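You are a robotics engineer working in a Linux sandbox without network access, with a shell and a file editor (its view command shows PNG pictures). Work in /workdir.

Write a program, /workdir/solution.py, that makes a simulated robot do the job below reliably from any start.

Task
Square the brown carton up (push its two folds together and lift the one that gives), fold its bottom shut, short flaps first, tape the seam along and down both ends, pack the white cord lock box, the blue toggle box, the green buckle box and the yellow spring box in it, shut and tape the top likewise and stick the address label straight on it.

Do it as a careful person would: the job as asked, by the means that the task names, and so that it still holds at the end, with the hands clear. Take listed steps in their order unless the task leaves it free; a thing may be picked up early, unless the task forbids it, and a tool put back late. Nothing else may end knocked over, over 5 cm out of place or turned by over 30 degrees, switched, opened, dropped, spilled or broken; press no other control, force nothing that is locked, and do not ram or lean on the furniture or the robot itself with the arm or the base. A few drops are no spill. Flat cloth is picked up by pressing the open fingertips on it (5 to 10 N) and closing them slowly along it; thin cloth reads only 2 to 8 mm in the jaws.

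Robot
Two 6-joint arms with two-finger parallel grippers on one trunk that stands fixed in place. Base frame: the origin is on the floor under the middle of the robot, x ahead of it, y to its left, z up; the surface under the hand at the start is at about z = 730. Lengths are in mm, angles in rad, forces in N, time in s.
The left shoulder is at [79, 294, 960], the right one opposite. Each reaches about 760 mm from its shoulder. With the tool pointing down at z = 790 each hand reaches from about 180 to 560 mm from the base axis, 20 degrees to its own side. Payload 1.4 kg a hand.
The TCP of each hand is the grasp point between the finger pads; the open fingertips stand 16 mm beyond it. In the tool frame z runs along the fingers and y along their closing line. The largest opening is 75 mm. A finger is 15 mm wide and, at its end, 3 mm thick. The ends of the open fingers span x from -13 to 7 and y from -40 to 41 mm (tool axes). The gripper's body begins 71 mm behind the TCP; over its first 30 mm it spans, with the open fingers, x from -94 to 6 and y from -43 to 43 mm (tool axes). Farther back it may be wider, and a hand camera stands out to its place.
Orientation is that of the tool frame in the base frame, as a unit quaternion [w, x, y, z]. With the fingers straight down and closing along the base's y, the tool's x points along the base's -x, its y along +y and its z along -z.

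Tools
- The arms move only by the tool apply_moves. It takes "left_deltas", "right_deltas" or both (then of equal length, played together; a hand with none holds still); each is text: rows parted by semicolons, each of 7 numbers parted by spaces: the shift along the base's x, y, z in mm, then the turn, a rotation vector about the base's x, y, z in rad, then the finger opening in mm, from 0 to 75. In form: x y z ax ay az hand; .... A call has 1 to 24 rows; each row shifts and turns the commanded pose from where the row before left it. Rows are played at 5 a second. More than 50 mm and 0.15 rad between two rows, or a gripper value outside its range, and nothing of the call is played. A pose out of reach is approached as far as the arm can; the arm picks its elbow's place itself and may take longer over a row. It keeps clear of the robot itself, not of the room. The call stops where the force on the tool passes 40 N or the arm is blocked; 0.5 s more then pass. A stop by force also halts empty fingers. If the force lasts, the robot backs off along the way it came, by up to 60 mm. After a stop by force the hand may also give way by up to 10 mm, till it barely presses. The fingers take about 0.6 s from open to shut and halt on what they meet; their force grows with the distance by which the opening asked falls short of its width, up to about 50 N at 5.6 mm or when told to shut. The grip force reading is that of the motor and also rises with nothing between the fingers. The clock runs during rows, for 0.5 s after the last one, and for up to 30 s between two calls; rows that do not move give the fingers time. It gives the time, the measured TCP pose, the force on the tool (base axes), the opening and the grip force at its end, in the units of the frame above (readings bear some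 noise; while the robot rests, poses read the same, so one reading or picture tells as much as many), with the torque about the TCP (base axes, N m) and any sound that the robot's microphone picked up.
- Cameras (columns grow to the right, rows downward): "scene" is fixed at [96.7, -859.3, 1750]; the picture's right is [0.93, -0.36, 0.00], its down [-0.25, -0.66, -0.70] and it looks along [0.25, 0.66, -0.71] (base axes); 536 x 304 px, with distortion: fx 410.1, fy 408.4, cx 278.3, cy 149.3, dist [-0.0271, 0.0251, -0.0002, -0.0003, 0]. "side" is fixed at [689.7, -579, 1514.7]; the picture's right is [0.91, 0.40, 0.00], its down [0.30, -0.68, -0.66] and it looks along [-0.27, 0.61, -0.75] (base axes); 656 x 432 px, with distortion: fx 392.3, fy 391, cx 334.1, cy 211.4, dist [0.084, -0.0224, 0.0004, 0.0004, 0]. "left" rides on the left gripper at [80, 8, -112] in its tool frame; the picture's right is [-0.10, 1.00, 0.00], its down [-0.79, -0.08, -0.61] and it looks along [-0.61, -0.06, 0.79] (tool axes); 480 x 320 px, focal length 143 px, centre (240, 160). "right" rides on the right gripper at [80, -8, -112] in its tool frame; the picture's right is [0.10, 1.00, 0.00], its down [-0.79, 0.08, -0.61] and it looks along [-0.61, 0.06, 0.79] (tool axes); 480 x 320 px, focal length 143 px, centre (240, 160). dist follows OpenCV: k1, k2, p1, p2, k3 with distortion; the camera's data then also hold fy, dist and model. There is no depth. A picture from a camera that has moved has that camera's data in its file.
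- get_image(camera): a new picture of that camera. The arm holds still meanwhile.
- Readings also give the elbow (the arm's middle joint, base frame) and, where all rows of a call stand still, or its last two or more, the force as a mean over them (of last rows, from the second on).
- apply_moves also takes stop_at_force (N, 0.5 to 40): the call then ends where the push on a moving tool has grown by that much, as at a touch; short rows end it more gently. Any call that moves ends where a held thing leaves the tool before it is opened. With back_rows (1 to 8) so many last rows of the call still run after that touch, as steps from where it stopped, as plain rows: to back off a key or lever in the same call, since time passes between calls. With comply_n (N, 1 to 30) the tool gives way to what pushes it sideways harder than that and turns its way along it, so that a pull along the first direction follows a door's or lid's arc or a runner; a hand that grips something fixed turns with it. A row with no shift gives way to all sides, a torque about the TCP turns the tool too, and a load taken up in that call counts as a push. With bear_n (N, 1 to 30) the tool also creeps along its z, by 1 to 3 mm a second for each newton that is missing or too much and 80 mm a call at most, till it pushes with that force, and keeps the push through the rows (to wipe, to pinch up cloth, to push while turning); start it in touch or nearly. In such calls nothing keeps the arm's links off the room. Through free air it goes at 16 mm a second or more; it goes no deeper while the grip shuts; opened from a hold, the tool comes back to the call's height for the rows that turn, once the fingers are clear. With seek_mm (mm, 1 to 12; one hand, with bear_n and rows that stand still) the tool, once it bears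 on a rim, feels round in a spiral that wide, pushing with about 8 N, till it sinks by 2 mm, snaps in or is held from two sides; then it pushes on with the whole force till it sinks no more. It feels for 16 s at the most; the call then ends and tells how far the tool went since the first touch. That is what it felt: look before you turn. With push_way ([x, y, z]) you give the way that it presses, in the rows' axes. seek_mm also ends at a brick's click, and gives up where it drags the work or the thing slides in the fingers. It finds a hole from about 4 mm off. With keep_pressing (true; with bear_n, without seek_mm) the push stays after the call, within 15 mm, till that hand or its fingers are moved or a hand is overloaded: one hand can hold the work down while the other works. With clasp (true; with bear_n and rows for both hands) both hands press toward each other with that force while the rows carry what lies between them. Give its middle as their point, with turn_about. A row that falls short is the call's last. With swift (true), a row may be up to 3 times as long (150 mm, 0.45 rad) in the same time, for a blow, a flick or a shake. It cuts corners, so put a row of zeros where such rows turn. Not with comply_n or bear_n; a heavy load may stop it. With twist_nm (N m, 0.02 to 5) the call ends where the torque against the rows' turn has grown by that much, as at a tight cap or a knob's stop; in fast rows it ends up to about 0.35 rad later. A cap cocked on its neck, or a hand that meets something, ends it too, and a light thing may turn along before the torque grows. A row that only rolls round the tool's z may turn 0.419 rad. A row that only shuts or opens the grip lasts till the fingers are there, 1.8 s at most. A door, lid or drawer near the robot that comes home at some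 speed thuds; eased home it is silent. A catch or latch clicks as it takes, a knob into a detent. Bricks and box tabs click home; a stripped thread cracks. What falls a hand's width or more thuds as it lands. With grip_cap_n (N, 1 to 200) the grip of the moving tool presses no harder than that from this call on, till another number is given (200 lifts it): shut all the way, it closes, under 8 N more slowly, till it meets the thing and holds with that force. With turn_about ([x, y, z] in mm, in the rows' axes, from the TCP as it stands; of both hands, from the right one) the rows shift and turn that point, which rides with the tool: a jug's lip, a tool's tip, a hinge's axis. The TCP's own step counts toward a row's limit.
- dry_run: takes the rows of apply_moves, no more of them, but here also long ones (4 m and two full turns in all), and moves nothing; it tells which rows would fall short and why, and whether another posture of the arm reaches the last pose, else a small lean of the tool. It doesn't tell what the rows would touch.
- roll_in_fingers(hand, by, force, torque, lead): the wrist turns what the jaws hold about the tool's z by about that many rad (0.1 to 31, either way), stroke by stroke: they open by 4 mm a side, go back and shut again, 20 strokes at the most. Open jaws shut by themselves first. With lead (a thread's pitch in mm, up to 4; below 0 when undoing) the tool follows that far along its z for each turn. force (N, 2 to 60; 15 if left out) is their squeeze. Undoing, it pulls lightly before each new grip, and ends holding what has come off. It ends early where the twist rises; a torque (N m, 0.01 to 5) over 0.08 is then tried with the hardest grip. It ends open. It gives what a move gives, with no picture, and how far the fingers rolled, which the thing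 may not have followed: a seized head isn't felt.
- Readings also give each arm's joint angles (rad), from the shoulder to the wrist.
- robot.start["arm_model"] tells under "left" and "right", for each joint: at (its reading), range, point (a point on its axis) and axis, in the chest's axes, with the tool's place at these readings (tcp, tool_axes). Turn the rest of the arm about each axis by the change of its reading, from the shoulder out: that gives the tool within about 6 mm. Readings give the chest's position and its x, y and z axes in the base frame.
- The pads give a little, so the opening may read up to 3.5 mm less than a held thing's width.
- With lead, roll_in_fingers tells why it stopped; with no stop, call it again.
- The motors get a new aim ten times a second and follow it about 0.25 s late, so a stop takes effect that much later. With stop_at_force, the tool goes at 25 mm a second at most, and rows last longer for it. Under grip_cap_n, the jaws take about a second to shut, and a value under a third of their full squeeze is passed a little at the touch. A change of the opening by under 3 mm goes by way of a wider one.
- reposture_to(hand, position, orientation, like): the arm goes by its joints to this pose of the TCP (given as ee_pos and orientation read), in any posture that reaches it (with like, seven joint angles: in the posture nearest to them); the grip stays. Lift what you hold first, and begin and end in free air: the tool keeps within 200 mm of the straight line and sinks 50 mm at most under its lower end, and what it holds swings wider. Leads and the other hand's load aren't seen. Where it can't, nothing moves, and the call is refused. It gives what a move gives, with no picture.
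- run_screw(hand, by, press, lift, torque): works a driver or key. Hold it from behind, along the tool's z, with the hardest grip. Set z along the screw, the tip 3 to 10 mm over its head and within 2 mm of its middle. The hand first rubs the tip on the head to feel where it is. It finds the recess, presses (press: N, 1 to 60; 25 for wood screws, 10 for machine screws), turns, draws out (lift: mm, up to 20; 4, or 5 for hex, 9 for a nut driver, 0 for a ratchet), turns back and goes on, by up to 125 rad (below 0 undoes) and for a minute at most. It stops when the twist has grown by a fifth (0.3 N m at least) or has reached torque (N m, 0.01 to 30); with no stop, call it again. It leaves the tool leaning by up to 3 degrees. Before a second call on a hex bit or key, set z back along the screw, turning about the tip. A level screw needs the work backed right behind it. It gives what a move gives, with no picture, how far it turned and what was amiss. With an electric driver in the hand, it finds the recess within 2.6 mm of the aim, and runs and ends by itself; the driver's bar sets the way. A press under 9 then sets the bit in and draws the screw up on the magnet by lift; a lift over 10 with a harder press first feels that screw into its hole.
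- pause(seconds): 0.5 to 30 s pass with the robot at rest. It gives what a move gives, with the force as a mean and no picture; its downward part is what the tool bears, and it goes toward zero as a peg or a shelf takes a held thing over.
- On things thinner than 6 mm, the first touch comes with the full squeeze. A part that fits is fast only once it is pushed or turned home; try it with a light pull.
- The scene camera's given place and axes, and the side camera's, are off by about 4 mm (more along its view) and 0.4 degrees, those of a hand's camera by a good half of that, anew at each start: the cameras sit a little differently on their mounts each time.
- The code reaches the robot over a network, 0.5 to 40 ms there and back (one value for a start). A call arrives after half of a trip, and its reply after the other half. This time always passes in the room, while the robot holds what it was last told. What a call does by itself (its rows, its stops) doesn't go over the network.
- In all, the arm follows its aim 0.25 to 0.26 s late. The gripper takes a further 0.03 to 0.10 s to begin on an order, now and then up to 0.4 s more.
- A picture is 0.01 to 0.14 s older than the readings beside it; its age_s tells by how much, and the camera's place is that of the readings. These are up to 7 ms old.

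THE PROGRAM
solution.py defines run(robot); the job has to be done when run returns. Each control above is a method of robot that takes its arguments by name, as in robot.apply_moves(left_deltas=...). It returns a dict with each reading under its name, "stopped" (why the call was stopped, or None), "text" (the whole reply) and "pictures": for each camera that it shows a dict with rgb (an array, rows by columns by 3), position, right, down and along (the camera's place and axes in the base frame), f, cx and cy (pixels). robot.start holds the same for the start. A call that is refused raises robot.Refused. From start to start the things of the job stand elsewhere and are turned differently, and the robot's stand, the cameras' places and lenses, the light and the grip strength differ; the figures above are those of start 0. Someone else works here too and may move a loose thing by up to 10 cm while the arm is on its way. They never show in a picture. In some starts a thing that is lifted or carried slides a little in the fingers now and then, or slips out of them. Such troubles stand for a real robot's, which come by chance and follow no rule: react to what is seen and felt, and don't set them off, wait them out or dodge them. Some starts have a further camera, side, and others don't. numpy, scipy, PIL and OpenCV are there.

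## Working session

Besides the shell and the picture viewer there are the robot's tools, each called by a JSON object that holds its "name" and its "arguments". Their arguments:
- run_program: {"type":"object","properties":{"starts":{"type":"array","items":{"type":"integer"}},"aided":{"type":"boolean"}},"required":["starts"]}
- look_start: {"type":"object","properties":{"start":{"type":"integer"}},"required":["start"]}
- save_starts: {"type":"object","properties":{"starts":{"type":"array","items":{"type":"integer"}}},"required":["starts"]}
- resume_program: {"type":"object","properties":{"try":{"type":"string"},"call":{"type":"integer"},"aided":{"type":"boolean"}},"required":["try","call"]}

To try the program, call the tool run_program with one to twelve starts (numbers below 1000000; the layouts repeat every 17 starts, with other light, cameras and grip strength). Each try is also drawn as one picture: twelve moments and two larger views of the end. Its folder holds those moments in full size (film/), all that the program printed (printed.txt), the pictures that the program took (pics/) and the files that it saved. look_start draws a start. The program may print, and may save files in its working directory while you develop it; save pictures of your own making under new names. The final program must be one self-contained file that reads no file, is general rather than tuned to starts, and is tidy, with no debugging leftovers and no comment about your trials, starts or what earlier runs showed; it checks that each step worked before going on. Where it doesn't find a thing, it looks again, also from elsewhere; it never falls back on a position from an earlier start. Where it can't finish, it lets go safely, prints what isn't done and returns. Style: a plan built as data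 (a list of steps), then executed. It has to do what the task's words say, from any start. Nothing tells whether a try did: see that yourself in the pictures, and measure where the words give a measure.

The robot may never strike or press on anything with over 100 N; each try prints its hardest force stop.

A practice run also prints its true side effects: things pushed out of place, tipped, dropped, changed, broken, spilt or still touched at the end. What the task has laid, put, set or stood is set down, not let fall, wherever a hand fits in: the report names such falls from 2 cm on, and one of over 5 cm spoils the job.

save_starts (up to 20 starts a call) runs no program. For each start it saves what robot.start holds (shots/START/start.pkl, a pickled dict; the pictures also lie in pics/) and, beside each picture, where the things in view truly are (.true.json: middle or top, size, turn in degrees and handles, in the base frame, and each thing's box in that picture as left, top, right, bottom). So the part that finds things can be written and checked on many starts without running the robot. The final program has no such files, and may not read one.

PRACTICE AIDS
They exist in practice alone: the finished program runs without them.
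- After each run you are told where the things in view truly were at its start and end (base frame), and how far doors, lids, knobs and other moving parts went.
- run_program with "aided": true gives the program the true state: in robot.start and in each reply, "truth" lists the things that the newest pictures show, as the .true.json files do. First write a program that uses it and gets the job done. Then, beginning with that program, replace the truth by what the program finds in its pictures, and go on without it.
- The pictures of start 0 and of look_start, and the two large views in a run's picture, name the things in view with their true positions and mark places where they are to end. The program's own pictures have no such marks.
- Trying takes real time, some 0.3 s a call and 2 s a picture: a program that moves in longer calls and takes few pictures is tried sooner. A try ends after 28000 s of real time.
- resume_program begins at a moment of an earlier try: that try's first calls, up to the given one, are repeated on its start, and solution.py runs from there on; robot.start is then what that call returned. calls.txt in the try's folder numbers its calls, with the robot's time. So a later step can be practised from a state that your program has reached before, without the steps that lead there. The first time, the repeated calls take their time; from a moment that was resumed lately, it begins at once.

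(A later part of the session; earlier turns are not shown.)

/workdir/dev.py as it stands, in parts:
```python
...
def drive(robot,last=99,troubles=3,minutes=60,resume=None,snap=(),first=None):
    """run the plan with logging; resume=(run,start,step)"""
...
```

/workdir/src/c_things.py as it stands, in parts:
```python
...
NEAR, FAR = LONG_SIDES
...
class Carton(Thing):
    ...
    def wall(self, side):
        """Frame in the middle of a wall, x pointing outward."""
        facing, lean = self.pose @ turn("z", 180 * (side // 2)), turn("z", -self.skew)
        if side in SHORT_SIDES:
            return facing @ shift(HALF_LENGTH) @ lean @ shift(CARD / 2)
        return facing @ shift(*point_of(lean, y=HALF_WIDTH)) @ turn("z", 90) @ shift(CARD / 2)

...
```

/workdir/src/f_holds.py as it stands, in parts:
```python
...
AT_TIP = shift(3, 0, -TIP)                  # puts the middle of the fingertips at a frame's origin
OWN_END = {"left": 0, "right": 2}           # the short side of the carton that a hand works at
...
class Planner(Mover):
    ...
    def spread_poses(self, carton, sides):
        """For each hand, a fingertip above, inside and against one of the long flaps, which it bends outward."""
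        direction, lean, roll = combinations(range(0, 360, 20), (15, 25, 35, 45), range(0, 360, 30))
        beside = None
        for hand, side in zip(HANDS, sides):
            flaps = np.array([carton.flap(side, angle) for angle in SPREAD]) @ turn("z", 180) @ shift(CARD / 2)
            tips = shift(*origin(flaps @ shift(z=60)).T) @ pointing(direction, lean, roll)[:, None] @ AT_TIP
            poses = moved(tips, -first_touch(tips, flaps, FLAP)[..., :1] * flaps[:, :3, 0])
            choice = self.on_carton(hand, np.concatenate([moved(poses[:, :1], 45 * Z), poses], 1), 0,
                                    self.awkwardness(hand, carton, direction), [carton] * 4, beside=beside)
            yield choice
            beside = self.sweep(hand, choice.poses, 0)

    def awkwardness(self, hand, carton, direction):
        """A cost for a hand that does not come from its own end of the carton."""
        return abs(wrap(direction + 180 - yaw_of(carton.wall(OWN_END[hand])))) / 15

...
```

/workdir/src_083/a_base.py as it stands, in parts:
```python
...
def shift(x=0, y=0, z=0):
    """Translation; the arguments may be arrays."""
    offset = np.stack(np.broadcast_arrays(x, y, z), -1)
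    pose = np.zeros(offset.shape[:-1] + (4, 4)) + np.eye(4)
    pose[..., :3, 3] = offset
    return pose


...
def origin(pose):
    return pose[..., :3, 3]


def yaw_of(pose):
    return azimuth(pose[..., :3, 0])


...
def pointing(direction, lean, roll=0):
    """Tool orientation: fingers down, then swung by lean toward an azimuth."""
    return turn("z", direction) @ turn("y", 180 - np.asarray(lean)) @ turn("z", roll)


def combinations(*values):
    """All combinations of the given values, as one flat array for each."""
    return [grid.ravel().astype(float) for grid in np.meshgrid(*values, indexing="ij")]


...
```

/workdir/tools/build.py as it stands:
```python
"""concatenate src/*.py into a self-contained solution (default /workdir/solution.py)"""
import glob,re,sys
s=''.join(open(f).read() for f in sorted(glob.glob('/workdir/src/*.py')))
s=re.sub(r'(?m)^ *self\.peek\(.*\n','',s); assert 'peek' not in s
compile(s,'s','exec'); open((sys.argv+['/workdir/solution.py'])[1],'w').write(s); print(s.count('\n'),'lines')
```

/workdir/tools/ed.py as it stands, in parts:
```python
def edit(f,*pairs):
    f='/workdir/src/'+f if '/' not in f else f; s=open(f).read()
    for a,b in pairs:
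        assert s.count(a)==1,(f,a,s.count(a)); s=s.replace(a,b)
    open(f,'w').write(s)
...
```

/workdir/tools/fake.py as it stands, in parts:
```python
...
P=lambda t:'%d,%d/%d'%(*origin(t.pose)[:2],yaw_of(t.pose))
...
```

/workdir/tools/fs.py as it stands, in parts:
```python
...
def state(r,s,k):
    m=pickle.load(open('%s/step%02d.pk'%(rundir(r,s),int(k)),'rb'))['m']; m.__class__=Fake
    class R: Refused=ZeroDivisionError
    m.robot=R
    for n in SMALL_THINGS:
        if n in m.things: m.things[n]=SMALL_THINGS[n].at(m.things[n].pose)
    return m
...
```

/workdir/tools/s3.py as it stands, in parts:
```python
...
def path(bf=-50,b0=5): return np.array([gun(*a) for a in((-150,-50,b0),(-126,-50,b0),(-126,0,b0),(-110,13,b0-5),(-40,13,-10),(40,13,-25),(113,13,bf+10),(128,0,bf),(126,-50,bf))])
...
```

```bash
cd /workdir; export OMP_NUM_THREADS=1; cat dev.py; cat tools/fs.py; timeout 200 python -u tools/fs.py 83:21:17:17; cat /tmp/rest.txt | tail -4
```

```text
"""development harness: loads src/*.py into one namespace, counts calls, saves/resumes state"""
import glob,pickle,sys,time,types,os
sys.path[:0]=['/workdir','/workdir/tools']
S=types.ModuleType('core'); sys.modules['core']=S
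for f in sorted(glob.glob(os.environ.get('SRC','/workdir/src')+'/*.py')): exec(compile(open(f).read(),f,'exec'),S.__dict__)
from core import *
import lib0
Thing.core=Thing.falls=(); Thing.shaken=False; Mover.slipped=None; Mover.sounds=[]
np.set_printoptions(precision=1,suppress=True,linewidth=200)
def log(*a):
    with open('log.txt','a') as f: print(*a,file=f)
class Tap:
    def __init__(s,r,n=0): s.r=r; s.n=n; s.start=r.start; s.Refused=r.Refused; s.truth=r.start.get('truth',[]); s.pics=0; s.t0=time.time(); s.limit=1e9
    def __getattr__(s,k):
        f=getattr(s.r,k)
        def g(**kw):
            if time.time()-s.t0>s.limit: raise Quit('time')
            try: r=f(**kw)
            except s.Refused as e: log('  !! refused',s.n,k,str(e)[:200]); raise
            s.n+=1
            if k=='get_image': s.truth=r.get('truth',[]); s.pics+=1
            else:
                for l in r['text'].split('\n'):
                    if l and not l.startswith(('left_','right_','chest','t:')) and 'joints allow' not in l and 'stops so far' not in l: log('  !!',s.n,l[:200])
            return r
        return g
class Quit(BaseException): pass
def TT(m): return {t['name'].replace('brown carton ',''):t for t in m.robot.truth}
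def true_carton(T):
    o,R,th,fl,e=lib0.carton_from_truth(T); P=np.eye(4); P[:3,:3]=R; P[:3,3]=o+R@vec(-75*cos(th),1.75+75*sin(th),0)
    c=Carton(P,th-90); c.flaps=np.array([[fl.get(k+e,np.nan) for k in 'lbrf'] for e in 'tb'])
    if R[2,2]<-.7: c.pose=P@turn('x',180); c.skew=-c.skew; c.flaps=c.flaps[::-1][:,[0,3,2,1]]
    if abs(R[2,2])>.7 and c.pose[1,0]<0: c.pose=c.pose@turn('z',180); c.flaps=np.roll(c.flaps,2,1)
    return c
def rundir(run,start): return '/workdir/runs/%03d_start%d'%(int(run),int(start))
def slim(v):
    w=copy.copy(v); w.lens={k:x for k,x in v.lens.items() if k!='rgb'}; w.rgb=w.colours=None; w.png=cv2.imencode('.png',np.ascontiguousarray(v.lens['rgb'],np.uint8))[1]; return w
def fat(w,d):
    pass
    w.lens['rgb']=cv2.imdecode(w.png,1) if hasattr(w,'png') else cv2.imread(picfile(d,int(w.file[:3])))[:,:,::-1].copy(); w.rgb=cv2.GaussianBlur(w.lens['rgb'],(0,0),.7); w.colours=w.sort_colours(); return w
def dump(m,file,**more):
    w=copy.copy(m); w.robot=None; w.views={}; w.seen=set(); w.reply={k:v for k,v in m.reply.items() if k not in('arm_model','truth')}
    pickle.dump(dict(m=w,truth=m.robot.truth,n=m.robot.n,**more),open(file,'wb'))
def look(run,start,n):
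    """a logged look: dict with m, views, name, sighting, truth"""
    d=rundir(run,start); o=pickle.load(open(sorted(glob.glob('%s/v%03d*.pk'%(d,int(n))))[0] if str(n).isdigit() else '%s/v%s.pk'%(d,n),'rb')); o['views']=[fat(v,d) for v in o['views']]; o['T']={t['name'].replace('brown carton ',''):t for t in o['truth']}; return o
PP=lambda t:'%.0f,%.0f/%.0f'%(*origin(t.pose)[:2],yaw_of(t.pose))
def cstr(c): return PP(c)+' sk%.0f %s'%(c.skew,c.flaps[0].round())+(' tilt %.0f'%np.degrees(np.arccos(min(1,c.pose[2,2]))) if .05<c.pose[2,2]<.999 else ' lies'*bool(c.lies()))
def tcarton(m):
    try: return true_carton(TT(m))
    except Exception: return None
def gun_truth(m):
    g=TT(m).get('red tape gun'); a=m.arms['right']
    if not g or not a.held or a.held.name!='gun': return None
    c,R=lib0.gun_from_truth(g,(a.pose()@a.held.pose)[:3,:3]); P=shift(*c); P[:3,:3]=R; return P
class Dev(Job):
    SNAP=()
    def view_of(m,name,picture):
        v=super().view_of(name,picture); v.file='%03d_%s'%(m.robot.n,name); return v
    def peek(m,note,name=None,s=None,views=None):
        head='#%d %.0fs %s'%(m.robot.n,m.reply['t'],note)
        if name is None:
            txt=' '.join('%s%s%s'%(h[0].upper(),-m.lag(h).round(),np.round(m.reply[h+'_wrist_force'])) for h in HANDS)
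            if note in m.SNAP:
                m.robot.get_image(camera='side' if 'side' in m.cams else 'scene'); c=tcarton(m); txt+=' true '+cstr(c) if c else ''
                if c and (P:=gun_truth(m)) is not None: P=inv(c.pose)@P; txt+=' roller %s swing %.0f axis %s'%((point_of(P,*ROLLER)-TOP*Z).round(),np.degrees(np.arcsin(-P[0,0])),(P[:3,2]*57.3).round())
            return log(head,txt)
        dump(m,'v%03d%s.pk'%(m.robot.n,name[:3]+note[0]),views=[slim(v) for v in views],name=name,sighting=s)
        if note=='tape': return log(head,(s*10).round())
        t=TT(m).get({'gun':'red tape gun','label':'address label','stuck label':'address label'}.get(getattr(s.thing,'name',name),getattr(s.thing,'name',name)))
        txt='%s %d/%d d%.1f %s '%(name.split()[0],s.found,s.missed,s.doubt,''.join(v.file.split('_')[1][0] for v in views))
        if name=='carton':
            c=tcarton(m); txt+=cstr(s.thing)
            if c: txt+=' err %s %.1f sk%.0f fl%s'%((origin(s.thing.pose)-origin(c.pose)).round(),wrap(yaw_of(s.thing.pose)-yaw_of(c.pose),180),c.skew,c.flaps[0].round())+(' TILT' if .05<c.pose[2,2]<.999 else '')
        else:
            txt+=PP(s.thing)
            if t: txt+=' err %s %.1f'%((origin(s.thing.pose)-t['centre']).round(),wrap(yaw_of(s.thing.pose)-t['yaw']-90*('label' in t['name']),180))+(' tilt %d'%t['tilt'] if t['tilt'] else '')
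        log(head,txt)
    def restart(m,h):
        a=m.arms[h]
        if a.command is not None: log('  !! %d stop %s trail %.0fmm %.0fdeg F%s push %s'%(m.robot.n,h,*apart(a.command,m.read_pose(h)),np.round(m.reply[h+'_wrist_force']),a.aim.force.round()))
        super().restart(h)
    def recover(m):
        try: super().recover()
        except Exception: import traceback; log(traceback.format_exc()); raise
    def put(m,h,pose): log('#%d put'%m.robot.n,m.arms[h].held.name.split()[0],PP(m.arms[h].held.at(pose))); super().put(h,pose)
    def drag(m,n,way,c): log('#%d drag'%m.robot.n,n,PP(way[-1]),[round(x.merit) for x in c]); super().drag(n,way,c)
    def clasp(m,n,way,c): log('#%d clasp'%m.robot.n,PP(way[-1]),[round(x.merit) for x in c]); super().clasp(n,way,c)
def drive(robot,last=99,troubles=3,minutes=60,resume=None,snap=(),first=None):
    """run the plan with logging; resume=(run,start,step)"""
    cv2.setNumThreads(1); Dev.SNAP=snap; k0=0; count=[0]
    if resume:
        o=pickle.load(open('%s/step%02d.pk'%(rundir(*resume[:2]),resume[2]),'rb')); m=o['m']; m.robot=Tap(robot,o['n']); k0=resume[2]
    else: m=Dev(Tap(robot)); m.cams=list(robot.start['pictures'])
    m.robot.limit=minutes*60
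    def say(*a):
        if sys.exc_info()[0] and not issubclass(sys.exc_info()[0],Trouble): import traceback; log(traceback.format_exc())
        log('#%d TROUBLE'%m.robot.n,*a); count[0]+=1
        if count[0]>=troubles: raise Quit('troubles')
    S.print=say
    try:
        if first: first(m)
        for k in range(k0,min(last+1,len(PLAN))):
            log('== %d %s #%d %.0fs real %.0f cpu %.0f'%(k,PLAN[k].what,m.robot.n,m.reply['t'],time.time()-m.robot.t0,time.process_time())); dump(m,'step%02d.pk'%k)
            if not perform(m,PLAN[k]): raise Quit('failed')
        k+=1; dump(m,'step%02d.pk'%k); end='done'
    except Quit as e: end=str(e)
    except Exception:
        import traceback; log(traceback.format_exc()); end=traceback.format_exc()[-300:]
    txt='END step %d %s #%d sim %.0f real %.0f cpu %.0f pics %d'%(k,end,m.robot.n,m.reply['t'],time.time()-m.robot.t0,time.process_time(),m.robot.pics); log(txt); print(txt)

def cam_pose(p):
    P=shift(*p['position']); P[:3,:3]=np.c_[p['right'],p['down'],p['along']]; return P
COL=np.array([(140,170,200),(170,130,80),(230,140,20),(255,0,0),(255,255,0),(0,200,0),(0,0,255),(255,255,255),(150,150,150),(30,30,30),(150,80,90)],np.uint8)
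def draw(v,things,s=1.0,classes=False,reach=3):
    im=cv2.resize((COL[v.colours] if classes else v.lens['rgb'])[:,:,::-1],None,fx=s,fy=s,interpolation=cv2.INTER_CUBIC).copy()
    cv2.drawContours(im,cv2.findContours(cv2.resize(np.isfinite(v.screen).astype(np.uint8),im.shape[1::-1],interpolation=0),cv2.RETR_LIST,cv2.CHAIN_APPROX_NONE)[0],-1,(255,0,255),1)
    for t in things:
        for col,bl in t.looks():
            E=edge_points(bl)[:,0]; mm=v.match(col,bl,getattr(v,'scr',[])+t.solid().blocks(),[],reach); v.rim=mm.expected
            for u in v.project(E[getattr(v,'rim',slice(None))]): cv2.circle(im,tuple(((u+.5)*s-.5).round().astype(int).tolist()),1,(0,0,255),-1)
            for u in v.project(E[mm.index]): cv2.circle(im,tuple(((u+.5)*s-.5).round().astype(int).tolist()),1,(0,255,0),-1)
    return im[::-1,::-1].copy() if v.camera.arm else im
def zoom(v,things,centre,half,classes=False,size=300,reach=3):
    c=v.project(np.array([centre],float))[0]; r=max(12,half*v.focal[0]/((centre-origin(v.pose))@v.pose[:3,2])); s=size/2/r
    im=draw(v,things,s,classes,reach)
    if v.camera.arm: im=im[::-1,::-1]
    im[[0,-1]]=im[:,[0,-1]]=0; im=cv2.getRectSubPix(np.ascontiguousarray(im),(size,size),tuple(((c+.5)*s).tolist()))
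    return im[::-1,::-1].copy() if v.camera.arm else im
def picfile(d,n):
    """the runner's file of the picture taken by call n"""
    calls=[int(l.split()[0]) for l in open(d+'/calls.txt') if 'get_image' in l]; F=sorted((f for f in glob.glob(d+'/pics/*.png') if not os.path.basename(f).startswith('000')),key=lambda f:int(os.path.basename(f).split('_')[0]))
    return F[calls.index(n)-len(calls)]
"""fs.py run:start:step[:last] ... : dry run from a logged state"""
import sys; sys.path[:0]=['/workdir','/workdir/tools']
from fake import *
def state(r,s,k):
    m=pickle.load(open('%s/step%02d.pk'%(rundir(r,s),int(k)),'rb'))['m']; m.__class__=Fake
    class R: Refused=ZeroDivisionError
    m.robot=R
    for n in SMALL_THINGS:
        if n in m.things: m.things[n]=SMALL_THINGS[n].at(m.things[n].pose)
    return m
if __name__=='__main__':
  S.TRIES=2
  for a in sys.argv[1:]:
    r,s,k,*l=map(int,a.split(':')); m=state(r,s,k); t0=time.time(); print(a,end=':')
    for k in range(k,l[0]+1 if l else len(PLAN)):
        print(' [%d]'%k,end='')
        if not perform(m,PLAN[k]): print('FAILED',k); break
    print(' cpu %.0f'%(time.time()-t0),flush=True)
83:21:17:17: [17] (merit -5) cpu 1
LAYOUT 11: [0] drag-car>420,-90/90 >400,35/100 [5] gun>390,-480/55 >430,-59/124 {8: 13s} >460,0/44 >439,-44/-44 [10] >425,-19/89 >425,-20/90 >405,60/100 whi>530,330/0 blu>530,375/0 [15] [20] >430,-59/116 >460,0/52 >440,44/-38 {22: 18s} >430,60/79 {24: 10s} [25] gun>576,-364/0 cpu 82 sim 1113
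LAYOUT 12: [0] gre>470,375/0 drag-car>390,-90/80 >370,34/100 [5] gun>359,-390/75 >430,-60/124 >460,0/44 >439,-44/-44 [10] >425,-19/89 >425,-20/90 >405,60/100 blu>320,330/25 [15] yel>440,375/0 [20] >430,-14/124 >460,-45/52 >470,-45/-52 >430,59/79 [25] gun>375,-406/-19 cpu 54 sim 1072
```

```bash
cd /workdir; export OMP_NUM_THREADS=1; cat src/d_motion.py; cat /tmp/rest.txt | tail -4
```

```text
# ---------------------------------------------------------------------------
# Moving the arms
# ---------------------------------------------------------------------------

FAST, STEADY, SLOW = 38, 16, 8              # mm a row
ROOM = 22                                   # clearance on the way
LEVERS = vec(400, 400, 350, 260, 220, 160)  # mm a radian, to weigh the joints


class Mover:
    """The robot together with what it knows of the things around it."""

    def __init__(self, robot):
        self.robot, self.things = robot, {}
        self.arms = {hand: Arm(hand) for hand in HANDS}
        self.ignored = ()                   # things that planning takes as cleared away
        self.unknown = []                   # cuboids in which things may stand that are not yet found
        self.slipped = None                 # the hand from which a thing has just slipped
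        self.sounds = []                    # what was heard in each call
        self.whim = 0                       # how far choices of poses may stray from the best
        self.random = np.random.default_rng(0)
        self.note(robot.start)
        for hand in HANDS:
            self.restart(hand)

    def note(self, reply):
        self.reply = {key: value for key, value in reply.items() if key != "pictures"}
        self.sounds.append(reply["text"].partition("heard:")[2].partition("\n")[0])
        for hand, arm in self.arms.items():
            arm.reading = np.delete(np.array(reply[hand + "_joint angles"], float), 2)

    def opening(self, hand):
        return float(self.reply[hand + "_finger_gap"])

    def read_pose(self, hand):
        pose = shift(*self.reply[hand + "_ee_pos"])
        pose[:3, :3] = Rotation.from_quat(np.roll(self.reply[hand + "_orientation"], -1)).as_matrix()
        return pose

    def restart(self, hand):
        """Go on from where the arm has come to rest."""
        arm = self.arms[hand]
        arm.command, arm.sure, arm.lead = self.read_pose(hand), False, np.zeros(6)
        arm.aim = Aim(None, arm.aim.gap)
        arm.aim = Aim(arm.pose(), arm.aim.gap)

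    def anchor(self, hand):
        """Make the robot's commanded pose equal to the one kept here."""
        arm = self.arms[hand]
        quaternion = np.roll(Rotation.from_matrix(arm.command[:3, :3]).as_quat(), 1)
        try:
            self.note(self.robot.reposture_to(hand=hand, position=origin(arm.command).tolist(),
                                              orientation=quaternion.tolist(),
                                              like=list(self.reply[hand + "_joint angles"])))
            arm.sure = not self.reply["stopped"]
        except self.robot.Refused:
            arm.sure = False

    def wait(self, seconds):
        self.note(self.robot.pause(seconds=seconds))

    def rows_to(self, orders):
        """The rows that take the hands to their orders, each with one text for each hand."""
        changes = []
        for hand, order in orders.items():
            before, self.arms[hand].command = self.arms[hand].command, order.pose
            changes.append(np.r_[origin(order.pose - before), rotation_vector(order.pose @ inv(before)), order.gap])
        parts = int(max(max(norm(c[:3]) / 49, norm(c[3:6]) / 0.148) for c in changes)) + 1
        return [[" ".join(f"{v:.6f}" for v in (*c[:6] / parts, c[6])) for c in changes]] * parts

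    def send(self, orders, **options):
        """Play lists of orders, one list for each hand that moves."""
        steps, rows = [dict(zip(orders, step)) for step in zip(*orders.values())], []
        for step in steps:
            rows += self.rows_to(step)
            if len(rows) > 20 or step is steps[-1]:
                if not all(np.allclose(order.pose, order.rest) for order in step.values()):
                    rows += self.rows_to({hand: order._replace(pose=order.rest) for hand, order in step.items()})
                self.play(dict(zip(orders, zip(*rows))), options)
                rows = []

    def play(self, rows, options):
        """One call. A hand that pushes on nothing may end a little short."""
        self.note(self.robot.apply_moves(**{hand + "_deltas": "; ".join(rows[hand]) for hand in rows}, **options))
        trouble = self.reply["stopped"] and Trouble(f"the arm stopped ({self.reply['stopped']})")
        for hand in rows:
            arm = self.arms[hand]
            if f"({hand} hand): the held thing left" in self.reply["text"]:
                self.slipped = hand
            if "out of reach" in self.reply["text"]:
                if arm.aim.force.any() or apart(arm.command, self.read_pose(hand))[0] > 25:
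                    trouble = trouble or NoWay(f"the {hand} arm falls short")
                arm.command, arm.sure = self.read_pose(hand), False
        if trouble:
            for hand in rows:
                self.restart(hand)
            raise trouble

    def move(self, paths, speed=STEADY, dwell=0, **options):
        """Move the hands in step along straight lines through their lists of aims."""
        orders = {hand: [] for hand in paths}
        for k in range(max(map(len, paths.values()))):
            goals = {hand: self.bearable(hand, aims[min(k, len(aims) - 1)]) for hand, aims in paths.items()}
            rows = max(self.rows_needed(hand, goal, speed) for hand, goal in goals.items())
            for hand, goal in goals.items():
                arm = self.arms[hand]
                start, before = arm.aim, arm.settings(arm.aim)[0]
                for share in np.arange(1, rows + 1) / rows:
                    aim = Aim(blend(start.pose, goal.pose, share), goal.gap,
                              (1 - share) * start.force + share * goal.force, goal.at if goal.force.any() else start.at)
                    reading = arm.settings(aim)[0]
                    arm.lead, before = np.clip(arm.lead + 2 * (reading - before), -DRAG, DRAG), reading
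                    orders[hand].append(arm.order(aim))
                arm.aim = goal
        self.send({hand: rows + rows[-1:] * dwell for hand, rows in orders.items()}, **options)

    def bearable(self, hand, aim):
        """The aim, with no harder a push than the empty hand can give."""
        arm = self.arms[hand]
        return aim if arm.held else aim._replace(force=aim.force * min(arm.strength(aim), 1))

    def rows_needed(self, hand, goal, speed):
        start = self.arms[hand].aim
        distance, angle = apart(start.pose, goal.pose)
        return int(max(distance / speed, angle / (2 + speed / 7), norm(goal.force - start.force) / 2.5)) + 1

    def lag(self, hand):
        """From the working point of a hand to where it is meant to be."""
        arm = self.arms[hand]
        return point_of(arm.aim.pose, *arm.aim.at) - point_of(arm.pose(), *arm.aim.at)

    def settle(self, hand, tolerance=1.0):
        """Trim away what friction has left of the way to the aim. Only in free air."""
        arm = self.arms[hand]
        wanted = arm.settings(arm.aim)[0]
        for _ in range(3):
            if norm(self.lag(hand)) < tolerance:
                return
            miss = wanted - arm.reading
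            back = (miss * arm.lead < 0) & (abs(miss) * LEVERS > tolerance / 2)
            arm.lead = np.where(back, 0.7 * DRAG * np.sign(miss), arm.lead + miss)
            self.send({hand: [arm.order(arm.aim)] * 2})

    def steer(self, hand, aims, trim=np.zeros(3)):
        """Move a hand that bears on a surface, and keep it on its course. Gives the last trim."""
        for aim in aims:
            self.move({hand: [aim._replace(pose=moved(aim.pose, trim))]}, 6, dwell=1)
            miss, normal = self.lag(hand) - trim, unit(aim.force)
            if norm(miss) > 25:
                raise Trouble(f"the {hand} hand has left its course")
            trim = trim + 0.7 * (miss - normal * (miss @ normal))
            self.peek("steer")
        return trim

    def grip(self, hand, gap, **options):
        self.move({hand: [self.arms[hand].aim._replace(gap=gap)]}, dwell=4 if gap else 8, **options)

    def nudge(self, offsets, speed=STEADY):
        """Shift the hands, leaving off any push."""
        self.move({hand: [Aim(moved(self.arms[hand].aim.pose, offset), self.arms[hand].aim.gap)]
                   for hand, offset in offsets.items()}, speed)

    # -- Keeping clear -------------------------------------------------------

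    def obstacles(self, skip=()):
        return ROBOT_BODY + self.unknown + [b for name, thing in self.things.items()
                                            if name not in skip + self.ignored for b in thing.blocks()]

    def standing_balls(self, hand):
        arm = self.arms[hand]
        return arm.balls(arm.angles(), self.opening(hand), arm.held)

    def route(self, hand, start, goal, gap):
        """Joint angles from start to goal that keep clear of everything (a lazy road map)."""
        arm, blocks, other = self.arms[hand], self.obstacles(), self.standing_balls(OTHER[hand])

        def room(q):
            balls = arm.balls(q, gap, arm.held)
            to_other = norm(balls[..., None, :3] - other[:, :3], axis=-1) - other[:, 3]
            return balls[..., :3], np.minimum(block_distance(balls[..., :3], blocks),
                                              to_other.min(-1)) - balls[..., 3]

        ends = [room(start), room(goal)]
        carried = np.arange(len(ends[0][1])) >= len(arm.balls(start, gap))      # what is held may hang lower

        def free(q):
            centres, clearance = room(q)
            need = ROOM * (1 + carried)
            for end_centres, end_clearance in ends:
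                need = np.minimum(need, end_clearance - 2 + 0.12 * norm(centres - end_centres, axis=-1))
            return (clearance >= need).all(-1) & (abs(arm.solve(arm.tool(q))[0] - q) < 0.01).all(-1)

        def line(a, b):
            return np.linspace(a, b, int(norm((b - a) * LEVERS) / 15) + 2)

        if free(line(start, goal)).all():
            return [start, goal]
        for count in (120, 400):
            nodes = self.stepping_stones(hand, start, goal, count)
            nodes = np.vstack([start, goal, nodes[free(nodes)]])
            cost = norm((nodes[:, None] - nodes) * LEVERS, axis=-1)
            cost = cost * (1 + cost / 1000) + 30
            proven = set()
            for _ in range(2 * count):
                before = csgraph.dijkstra(cost, indices=1, return_predecessors=True)[1]
                if before[0] < 0:
                    break
                path = [0]
                while path[-1] != 1:
                    path.append(before[path[-1]])
                for a, b in zip(path, path[1:]):
                    if (a, b) in proven or free(line(nodes[a], nodes[b])).all():
                        proven.add((a, b))
                    else:
                        cost[a, b] = cost[b, a] = 0
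                if proven.issuperset(zip(path, path[1:])):
                    return list(nodes[path])
        raise NoWay(f"no free way for the {hand} arm")

    def stepping_stones(self, hand, start, goal, count):
        """Postures near the two ends and above the way between them."""
        arm = self.arms[hand]
        share = np.clip(self.random.uniform(-0.5, 1.5, (count, 1)), 0, 1)
        size = self.random.uniform(0.1, 1, (count, 1))
        q = start + share * (goal - start) + 0.35 * size ** 2 * self.random.normal(size=(count, 6))
        poses = arm.tool(q) @ shift(z=-self.random.uniform(0, 80, count) * size[:, 0])
        offsets = size * (self.random.normal(size=(count, 3)) * 90 * size + 200 * Z)
        q, spare = arm.solve(moved(poses, offsets))
        return np.clip(q, JOINT_LOW + 0.1, JOINT_HIGH - 0.1)[(spare > -0.6) & (q[:, 2] > 0.7)]

    def travel(self, hand, pose, gap=None):
        """Bring a hand to a pose in free air, round whatever is in the way."""
        arm = self.arms[hand]
        gap = arm.aim.gap if gap is None else gap
        goal, spare = arm.solve(pose)
        if spare < 0:
            raise NoWay(f"the {hand} arm does not reach")
        narrow = min(gap, arm.aim.gap)
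        corners = self.route(hand, arm.solve(arm.aim.pose)[0], goal, self.opening(hand) if arm.held else narrow)
        stride = 22 if arm.held else 34
        path = [corners[0]] * 2 * (narrow < arm.aim.gap)
        for a, b in zip(corners, corners[1:]):
            path += list(np.linspace(a, b, int(norm((b - a) * LEVERS) / stride) + 2)[1:])
        self.move({hand: [Aim(p, narrow) for p in arm.tool(np.array(path))] + [Aim(pose, gap)]}, 50,
                  dwell=2 * (narrow < gap))
        if not arm.sure:
            self.anchor(hand)

    def merit(self, hand, poses, gap, near=(), skip=(), held=None, beside=None, margin=0,
              pushes=None, at=TIP * Z):
        """How well tool poses (candidates, moments) can be taken up, in mm of room to spare.

        near: for each moment, the things that the fingertips work on; the rest of the hand
        only has to miss those, by the margin. beside: balls of the other arm. pushes: for each
        moment, the force to exert at a point of the tool. Above 0 a candidate will do.
        """
        arm = self.arms[hand].holding(held)
        q, spare = arm.solve(poses)
        score = np.minimum(120 * (spare.min(-1) - 0.04), 30)
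        fit = (score > 0) & (abs(np.diff(q, axis=1)) < 2).all((1, 2))
        score[~fit] -= 100
        if not fit.any():
            return score
        balls = arm.balls(q[fit], gap, held)[..., 1:, :]
        room = (block_distance(balls[..., :3], self.obstacles(skip)) - balls[..., 3]).min((1, 2)) - 4
        if beside is not None:
            room = np.minimum(room, ball_distance(balls, beside).min(-1) - 2)
        body = balls[..., :BODY_BALLS - 1, :]
        for k, things in enumerate(near):
            blocks = [b for thing in things for b in thing.blocks()]
            gaps = block_distance(body[:, k, :, :3], blocks) - body[:, k, :, 3]
            room = np.minimum(room, np.interp(gaps.min(-1) - margin, (-12, -2, 6), (-80, 19, 30)))
        score[fit] = np.minimum(score[fit], room)
        fit = score > -20
        if pushes is not None and fit.any():
            score[fit] = np.minimum(score[fit], pushing_merit(arm, Aim(poses[fit], gap, pushes, at), beside))
        return score


def pushing_merit(arm, aims, beside):
    """Whether an arm is strong enough, and the robot will accept the commands that lie beyond its poses."""
    balls = arm.balls(arm.settings(aims)[1], aims.gap)[..., len(LINK_BALLS[1]):, :]
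    room = (block_distance(balls[..., :3], ROBOT_BODY) - balls[..., 3]).min((1, 2))
    if beside is not None:
        room = np.minimum(room, ball_distance(balls, beside).min(-1) - 12)
    return np.minimum(np.interp(arm.strength(aims).min(-1), (0, 0.45, 1, 1.3), (-15, 0, 19, 30)),
                      np.interp(room, (-40, 0, 12), (-30, 8, 30)))
LAYOUT 11: [0] drag-car>420,-90/90 >400,35/100 [5] gun>390,-480/55 >430,-59/124 {8: 13s} >460,0/44 >439,-44/-44 [10] >425,-19/89 >425,-20/90 >405,60/100 whi>530,330/0 blu>530,375/0 [15] [20] >430,-59/116 >460,0/52 >440,44/-38 {22: 18s} >430,60/79 {24: 10s} [25] gun>576,-364/0 cpu 82 sim 1113
LAYOUT 12: [0] gre>470,375/0 drag-car>390,-90/80 >370,34/100 [5] gun>359,-390/75 >430,-60/124 >460,0/44 >439,-44/-44 [10] >425,-19/89 >425,-20/90 >405,60/100 blu>320,330/25 [15] yel>440,375/0 [20] >430,-14/124 >460,-45/52 >470,-45/-52 >430,59/79 [25] gun>375,-406/-19 cpu 54 sim 1072
```

```bash
cd /workdir; export OMP_NUM_THREADS=1; cat > /tmp/s1.py <<'EOF'
import sys; sys.path[:0]=['/workdir','/workdir/tools']
from fs import *
for a in ((83,21,17),(83,23,17),(83,23,4),(83,28,4),(83,33,17)):
  m=state(*a); c=m.things['carton']; print(P(c),c.flaps[0].round(1))
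  for sides in ((FAR,NEAR),(NEAR,FAR)):
    ch=list(m.spread_poses(c,sides)); print(sides,[(round(x.merit),origin(x.poses[1]).round(),x.poses[1][:3,2].round(2)) for x in ch])
EOF
python /tmp/s1.py; grep -n "^FAR\|^NEAR\|NEAR, FAR\|FOLDED =" src/c_things.py
```

```text
374,55/99 [-1.8  4.4  0.7 -0. ]
(3, 1) [(30, array([412.,  70., 887.]), array([ 0. , -0.2, -1. ])), (-7, array([344.,  48., 881.]), array([ 0.4,  0. , -0.9]))]
(1, 3) [(30, array([333.,  55., 888.]), array([ 0. , -0.2, -1. ])), (-5, array([410.,  50., 880.]), array([-0.1,  0.7, -0.7]))]
404,60/100 [0.1 1.6 0.7 2.8]
(3, 1) [(30, array([440.,  78., 885.]), array([ 0.1, -0.4, -0.9])), (-9, array([380.,  45., 876.]), array([ 0.1,  0.7, -0.7]))]
(1, 3) [(30, array([363.,  59., 888.]), array([ 0. , -0.2, -1. ])), (-17, array([426.,  55., 878.]), array([ 0.1,  0.7, -0.7]))]
398,34/98 [-0.6  0.4  0.  -0.1]
(3, 1) [(30, array([436.,  50., 961.]), array([ 0.2, -0.4, -0.9])), (-18, array([381.,  24., 946.]), array([ 0.3,  0.6, -0.7]))]
(1, 3) [(30, array([357.,  37., 960.]), array([ 0.1, -0.4, -0.9])), (-14, array([437.,  29., 957.]), array([ 0.1,  0.7, -0.7]))]
398,34/97 [ 0.4 -0.3 -1.7  1.8]
(3, 1) [(30, array([434.,  58., 961.]), array([ 0.2, -0.4, -0.9])), (-8, array([373.,  11., 951.]), array([ 0.1,  0.7, -0.7]))]
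(1, 3) [(30, array([359.,  29., 960.]), array([ 0.1, -0.4, -0.9])), (-23, array([417.,  36., 951.]), array([ 0.1,  0.7, -0.7]))]
409,60/97 [-0.7  0.6 -1.  -1.5]
(3, 1) [(30, array([430.,  71., 881.]), array([ 0.2, -0.4, -0.9])), (22, array([378.,  42., 880.]), array([-0.1,  0.7, -0.7]))]
(1, 3) [(30, array([368.,  63., 886.]), array([ 0.1, -0.4, -0.9])), (-11, array([433.,  56., 880.]), array([ 0.1,  0.6, -0.8]))]
18:NEAR, FAR = LONG_SIDES
19:FOLDED = 42                                 # a flap that rests beyond this has been creased
```

```bash
cd /workdir; export OMP_NUM_THREADS=1; cat > /tmp/e.py <<'EOF'
import sys; sys.path.insert(0,'/workdir/tools')
from ed import *
edit('f_holds.py',
 ('''        direction, lean, roll = combinations(range(0, 360, 20), (15, 25, 35, 45), range(0, 360, 30))
        beside = None
''','''        veer, lean, roll = combinations(range(-30, 31, 10), (35, 42, 50), range(0, 360, 30))
        beside = None
'''),
 ('''            tips = shift(*origin(flaps @ shift(z=60)).T) @ pointing(direction, lean, roll)[:, None] @ AT_TIP
''','''            tools = pointing(yaw_of(carton.wall(OWN_END[hand])) + 180 + veer, lean, roll)
            tips = shift(*origin(flaps @ shift(z=60)).T) @ tools[:, None] @ AT_TIP
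'''),
 ("self.awkwardness(hand, carton, direction), [carton] * 4, beside=beside)","abs(veer) / 10 + lean / 10, [carton] * 4, beside=beside)"))
EOF
python /tmp/e.py; python /tmp/s1.py; sed -n 1,40p src/c_things.py; ps aux | grep fake.py | head; tail -3 /tmp/rest.txt
```

```text
374,55/99 [-1.8  4.4  0.7 -0. ]
(3, 1) [(27, array([406.,  74., 882.]), array([ 0.1, -0.6, -0.8])), (26, array([357.,  41., 876.]), array([ 0.1,  0.6, -0.8]))]
(1, 3) [(28, array([335.,  59., 883.]), array([ 0.1, -0.6, -0.8])), (1, array([396.,  49., 877.]), array([ 0.1,  0.8, -0.6]))]
404,60/100 [0.1 1.6 0.7 2.8]
(3, 1) [(28, array([435.,  79., 882.]), array([ 0.1, -0.6, -0.8])), (27, array([388.,  46., 876.]), array([ 0.1,  0.6, -0.8]))]
(1, 3) [(28, array([369.,  65., 882.]), array([ 0.1, -0.6, -0.8])), (14, array([437.,  56., 882.]), array([ 0.1,  0.7, -0.7]))]
398,34/98 [-0.6  0.4  0.  -0.1]
(3, 1) [(25, array([434.,  53., 957.]), array([ 0.1, -0.6, -0.8])), (2, array([370.,  20., 952.]), array([ 0.1,  0.7, -0.7]))]
(1, 3) [(28, array([363.,  40., 957.]), array([ 0.1, -0.6, -0.8])), (19, array([422.,  29., 952.]), array([ 0.3,  0.7, -0.6]))]
398,34/97 [ 0.4 -0.3 -1.7  1.8]
(3, 1) [(25, array([435.,  61., 959.]), array([ 0.1, -0.6, -0.8])), (23, array([368.,   8., 955.]), array([-0.1,  0.7, -0.7]))]
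(1, 3) [(29, array([361.,  29., 956.]), array([ 0.2, -0.5, -0.8])), (-5, array([416.,  36., 951.]), array([ 0.1,  0.7, -0.7]))]
409,60/97 [-0.7  0.6 -1.  -1.5]
(3, 1) [(25, array([425.,  74., 877.]), array([ 0.1, -0.6, -0.8])), (27, array([376.,  43., 882.]), array([ 0. ,  0.6, -0.8]))]
(1, 3) [(27, array([368.,  63., 885.]), array([ 0.1, -0.6, -0.8])), (9, array([431.,  53., 877.]), array([ 0.1,  0.8, -0.6]))]


# ---------------------------------------------------------------------------
# The things of the job, as the program knows them
# ---------------------------------------------------------------------------

TABLE = 730
TABLE_HALF, TABLE_EDGE = (355, 528), 25
ROBOT_BODY = [block((-80, -425, 820), (182, 425, 893)), block((-68, -33, 893), (-2, 33, 1700)),
              block((-25, -75, 0), (125, 75, 820))]

CARD, CARTON_WEIGHT = 3.5, 1
HALF_LENGTH, HALF_WIDTH = 110, 75           # inside the carton
LONG_HINGE, SHORT_HINGE = 45.5, 42          # creases, from the carton's middle
FLAP = 76
END, TOP = HALF_LENGTH + CARD, LONG_HINGE + CARD / 2
SHORT_SIDES, LONG_SIDES = (0, 2), (1, 3)    # side k of the carton faces 90 k degrees
NEAR, FAR = LONG_SIDES
FOLDED = 42                                 # a flap that rests beyond this has been creased

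FACES = np.concatenate([turn("x", vec(0, 90, -90, 180)), turn("y", vec(90, -90))])    # turns that bring each up
BOX_HALF, BOX_WEIGHT = vec(47.5, 25, 18), 0.8
BOXES = ("white cord lock box", "blue toggle box", "green buckle box", "yellow spring box")

ROLLER, ROLLER_RADIUS = vec(141, -51, 0), 12.5
ROLL, ROLL_RADIUS = vec(36, 8, 0), 54
HANDLE_END = vec(-128, -18, -9)
LABEL_HALF, LABEL_THIRD, FEEDER_HEIGHT = vec(57, 38, 0.3), 38, 75

# Colours as logarithms of red / green, blue / green and of the brightness against the table's.
PALETTE = {"table": (-0.18, 0.14, -0.1), "card": (0.18, -0.3, -0.2), "tape": (0.34, -0.62, -0.15),
           "red": (0.85, -0.1, -0.7), "yellow": (0.08, -0.62, 0.2), "green": (-0.32, -0.24, 0),
           "blue": (-0.34, 0.27, 0), "white": (0, -0.02, 0.5), "grey": (0.01, -0.04, -0.1),
           "dark": (-0.04, 0.04, -0.65), "floor": (0.35, -0.04, -0.4)}
CARTON_COLOURS = ("card", "tape")
NOT_TABLE = tuple(colour for colour in PALETTE if colour not in ("table", "blue"))


class Thing:
    """A rigid thing, described in its own frame.
agent    17108  0.0  0.0   7696  3244 ?        S    06:10   0:00 timeout 280 python -u tools/fake.py 13
agent    17187  0.0  0.0   4320  2672 ?        S    06:10   0:00 grep fake.py
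LAYOUT 11: [0] drag-car>420,-90/90 >400,35/100 [5] gun>390,-480/55 >430,-59/124 {8: 13s} >460,0/44 >439,-44/-44 [10] >425,-19/89 >425,-20/90 >405,60/100 whi>530,330/0 blu>530,375/0 [15] [20] >430,-59/116 >460,0/52 >440,44/-38 {22: 18s} >430,60/79 {24: 10s} [25] gun>576,-364/0 cpu 82 sim 1113
LAYOUT 12: [0] gre>470,375/0 drag-car>390,-90/80 >370,34/100 [5] gun>359,-390/75 >430,-60/124 >460,0/44 >439,-44/-44 [10] >425,-19/89 >425,-20/90 >405,60/100 blu>320,330/25 [15] yel>440,375/0 [20] >430,-14/124 >460,-45/52 >470,-45/-52 >430,59/79 [25] gun>375,-406/-19 cpu 54 sim 1072
```

```bash
cd /workdir; grep "^== 1[78]" runs/083_start21/log.txt; cat > solution.py <<'EOF'
import sys; sys.path.insert(0,'/workdir')
from dev import *
def run(robot):
    drive(robot,last=19,troubles=4,minutes=20,snap=('failed','spread'),resume=(83,21,17))
EOF
```

```text
== 17 fold the short top flaps #696 1146s real 2032 cpu 134
```

{"name": "resume_program", "arguments": {"try": "083_start21", "call": 696, "aided": true}}

```text
start 21: the program ran to its end; ended at 1292 s after 71 calls; force stops 0; side effects: none; picture: runs/084_start21/film.png
truly, at the start (base frame, mm): white cord lock box middle [525.0, 378.0, 748.0], turned 149.0 degrees; brown carton inside top [408.0, 23.0, 808.0], turned -90.0 degrees; blue toggle box middle [325.0, 371.0, 748.0], turned -108.0 degrees; green buckle box middle [616.0, 167.0, 748.0], turned -173.0 degrees; yellow spring box middle [493.0, 209.0, 748.0], turned 143.0 degrees; address label middle [643.0, -357.0, 805.0], turned -90.0 degrees; brown carton back bottom flap middle [364.0, -127.0, 741.0], turned to 0.0 degrees (shut 90.0, open 0.0); brown carton front bottom flap middle [364.0, 23.0, 732.0], turned to 0.0 degrees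 (shut 90.0, open 0.0); brown carton left bottom flap middle [368.0, 58.0, 738.0], turned to 0.0 degrees (shut 90.0, open 0.0); brown carton back wall middle [448.0, -127.0, 741.0], turned to 178.0 degrees (shut 90.0, open 0.0); brown carton left wall middle [448.0, 58.0, 738.0], turned to 2.0 degrees (shut 90.0, open 0.0); brown carton back top flap middle [532.0, -127.0, 741.0], turned to 0.0 degrees (shut 90.0, open 0.0); brown carton front top flap middle [532.0, 23.0, 732.0], turned to 0.0 degrees (shut 90.0, open 0.0); brown carton left top flap middle [528.0, 58.0, 738.0], turned to 0.0 degrees (shut 90.0, open 0.0)
truly, at the end (base frame, mm): brown carton middle [296.0, 37.0, 777.0], turned 101.0 degrees; white cord lock box middle [368.0, -3.0, 755.0], turned -170.0 degrees; blue toggle box middle [354.0, 60.0, 751.0], turned -169.0 degrees; green buckle box middle [379.0, -10.0, 791.0], turned -170.0 degrees; yellow spring box middle [357.0, 52.0, 787.0], turned -169.0 degrees; address label middle [643.0, -357.0, 805.0], turned -90.0 degrees; brown carton front top flap middle [325.0, 43.0, 846.0], turned to 52.5 degrees (shut 90.0, open 0.0); brown carton back wall middle [446.0, 69.0, 777.0], turned to 91.6 degrees (shut 90.0, open 0.0); brown carton back top flap middle [417.0, 64.0, 847.0], turned to 51.1 degrees (shut 90.0, open 0.0); brown carton left top flap middle [384.0, -19.0, 820.0], turned to 88.2 degrees (shut 90.0, open 0.0); brown carton back bottom flap middle [408.0, 62.0, 732.0], turned to 90.0 degrees (shut 90.0, open 0.0); brown carton right top flap middle [358.0, 126.0, 813.0], turned to 98.8 degrees (shut 90.0, open 0.0); brown carton right bottom flap middle [358.0, 126.0, 740.0], turned to 95.9 degrees (shut 90.0, open 0.0); brown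 carton right wall middle [350.0, 163.0, 777.0], turned to 88.4 degrees (shut 90.0, open 0.0); brown carton front bottom flap middle [333.0, 44.0, 732.0], turned to 90.0 degrees (shut 90.0, open 0.0); brown carton left bottom flap middle [384.0, -19.0, 735.0], turned to 89.7 degrees (shut 90.0, open 0.0)
truly, parts that move: brown carton back bottom flap turns from 90 (shut) to 0 (open) degrees: 0 at the start, 0 to 90.7 on the way, 90 at the end; brown carton front bottom flap turns from 90 (shut) to 0 (open) degrees: 0 at the start, 0 to 90.9 on the way, 90 at the end; brown carton left bottom flap turns from 90 (shut) to 0 (open) degrees: 0 at the start, 0 to 163.6 on the way, 89.7 at the end; brown carton back wall turns from 90 (shut) to 0 (open) degrees: 178 at the start, 45 to 178 on the way, 91.6 at the end; brown carton left wall turns from 90 (shut) to 0 (open) degrees: 2 at the start, 2 to 135 on the way, 88.4 at the end; brown carton back top flap turns from 90 (shut) to 0 (open) degrees: 0 at the start, -22 to 90.6 on the way, 51.1 at the end; brown carton front top flap turns from 90 (shut) to 0 (open) degrees: 0 at the start, -25.4 to 90.3 on the way, 52.5 at the end; brown carton left top flap turns from 90 (shut) to 0 (open) degrees: 0 at the start, 0 to 97.3 on the way, 88.2 at the end
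END step 20 done #767 sim 1292 real 250 cpu 6 pics 25
```

```bash
cd /workdir; head -20 runs/084_start21/log.txt | cut -c1-220; tail -4 /tmp/rest.txt
```

```text
== 17 fold the short top flaps #696 1146s real 0 cpu 1
#700 1147s see carton 172/6 d0.9 lrs 374,56/99 sk-1 [-2.  5.  0. -0.] err [-1.  2. -0.] 0.5 sk-2 fl[-0.  5.  0.  0.]
#706 1159s confirm carton 106/0 d1.4 lrs 376,55/99 sk-3 [-2.  3. -1.  0.] err [1. 1. 0.] 0.2 sk-2 fl[-0.  5.  0.  0.]
#708 1169s spread L[ 8. -1. -6.][-7. -0. -2.] R[-11.  -5.  -7.][ 6.  1. -0.] true 375,54/99 sk-2 [ -0. -25.   0. -22.]
#717 1183s confirm carton 184/4 d0.9 lrs 375,56/99 sk-2 [ -2. -12.  -1. -10.] err [-1.  2. -0.] 0.4 sk-2 fl[ -0. -12.   0.  -9.]
#720 1204s short held L[-3.  4. -1.][ 0. -4.  4.] R[-3. -6. -1.][-1. -1.  9.]
#725 1209s see carton 147/4 d0.8 lrs 376,57/99 sk-2 [ 92. -12.  58. -10.] err [ 0.  2. -0.] 0.3 sk-2 fl[ 99. -11.  57.  -9.]
== 18 fold the far top flap #725 1209s real 100 cpu 4
#731 1218s confirm carton 141/6 d0.8 lrs 375,58/99 sk-3 [ 92. -13.  58.  -9.] err [-1.  3. -0.] -0.2 sk-2 fl[ 99. -11.  57.  -9.]
#733 1223s fold 26 6.8 L[-4.  2. -8.][6. 1. 3.] R[3. 1. 2.][-2.  0. 16.]
#734 1224s fold 36 7.5 L[10.  3.  3.][6. 2. 6.] R[3. 1. 2.][-1. -1. 15.]
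#735 1226s fold 46 8.2 L[11.  3.  0.][6. 2. 7.] R[3. 1. 2.][-1.  0. 17.]
#736 1227s fold 53 9.4 L[16.  3.  1.][6. 2. 8.] R[3. 1. 2.][-0.  0. 15.]
#737 1228s fold 70 9.2 L[11.  2. -4.][3. 0. 8.] R[3. 1. 2.][-1.  1. 16.]
#738 1229s fold 90 8.8 L[13.  2. -3.][ 2.  2. 12.] R[3. 2. 2.][-0.  1. 16.]
#740 1244s long held L[14.  2. -2.][ 1.  2. 13.] R[2. 2. 2.][-0.  0. 17.]
#746 1252s see carton 129/4 d0.8 lrs 372,57/100 sk-3 [ 90. -14.  90.  52.] err [ 0.  3. -0.] -0.2 sk-2 fl[ 99. -11.  86.  52.]
== 19 fold the near top flap #746 1252s real 182 cpu 5
#753 1263s confirm carton 105/2 d1.0 lrs 371,57/100 sk-2 [ 90. -14.  90.  50.] err [-1.  3. -0.] 0.2 sk-2 fl[ 99. -11.  86.  52.]
#755 1266s fold 18 7.8 L[-2. -0. -6.][ 7.  0. -0.] R[-2. -1. -4.][-9. -2.  0.]
LAYOUT 14: [0] drag-car>427,-89/89 >460,-10/85 {3: 19s} [5] >490,-145/85 {5: 48s} >460,35/100 gun>450,-434/75 >485,-59/124 >520,0/45 >499,-44/-59 [10] >485,-20/89 >515,70/90 >465,15/100 (merit 3) {12: 23s} >447,105/90 (merit 2) whi>440,330/100 blu>440,330/-75 [15] yel>470,420/0 [20] >480,-59/116 >520,0/45 >499,-44/-59 >490,60/79 [25] gun>591,-356/-8 cpu 139 sim 1172
LAYOUT 15: [0] whi>470,-555/0 blu>530,195/-24 gre>590,-30/0 drag-car>390,-45/89 {1: 10s} >400,-55/85 [5] gun>240,-660/-4 >430,-60/124 >400,-45/52 >410,-89/-44 [10] >425,-20/89 >425,-20/100 >375,-30/110 drag-whi>543,-447/0 (merit -221) drag-whi>543,-447/0 (merit -221) blu>500,194/-25 {13: 10s} drag-whi>543,-447/0 (merit -221) drag-whi>543,-447/0 (merit -221) drag-gre>547,-3/0 drag-gre>507,120/0 gre>470,150/0 {14: 14s} [15] drag-whi>543,-447/0 (merit -221) drag-whi>543,-447/0 (merit -221) drag-yel>548,154/87 yel>470,150/0 {15: 13s} drag-whi>543,-447/0 (merit -221) drag-whi>543,-447/0 (merit -221)pack box 4 of 4: no box can be taken
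 >374,15/90 drag-whi>543,-447/0 (merit -221) drag-whi>543,-447/0 (merit -221) whi>290,-195/100 {16: 34s} [20] >430,-60/116 >490,-45/52 >440,0/-37 >430,-30/90 [25] gun>120,-560/-25 cpu 124 sim 1340
LAYOUT 16: [0] drag-car>390,-45/90 >400,-55/85 [5] gun>420,-435/75 >430,-60/124 >460,0/45 >439,-44/-44 [10] >425,-19/89 >425,-20/90 >405,60/100 whi>530,285/0 blu>530,284/-25 [15] drag-gre>542,237/28 gre>500,239/0 [20] >430,-59/124 >490,0/39 >470,-45/-52 [25] gun>480,-345/-1 cpu 33 sim 1090
```

```bash
cd /workdir; grep "LAYOUT 13" /tmp/rest.txt; cat > /tmp/driver.py <<'EOF'
import sys; sys.path.insert(0,'/workdir')
from dev import *
def run(robot):
    drive(robot,troubles=14,minutes=68,snap=('failed',))
EOF
cp /tmp/driver.py solution.py; rm -rf src_085; cp -r src src_085; python tools/build.py /tmp/built.py; wc /tmp/built.py
```

```text
LAYOUT 13: [0] drag-car>420,-90/80 >370,35/100 [5] gun>390,-389/75 >430,-60/124 >460,0/45 >439,-44/-44 [10] >425,-19/89 >425,-20/90 >375,15/100 whi>319,239/25 [15] gre>380,375/0 yel>380,375/0 [20] >430,-59/124 >459,-44/52 >470,-45/-52 >430,60/79 [25] gun>366,-429/7 cpu 38 sim 1066
2828 lines
  2828  17183 146113 /tmp/built.py
```

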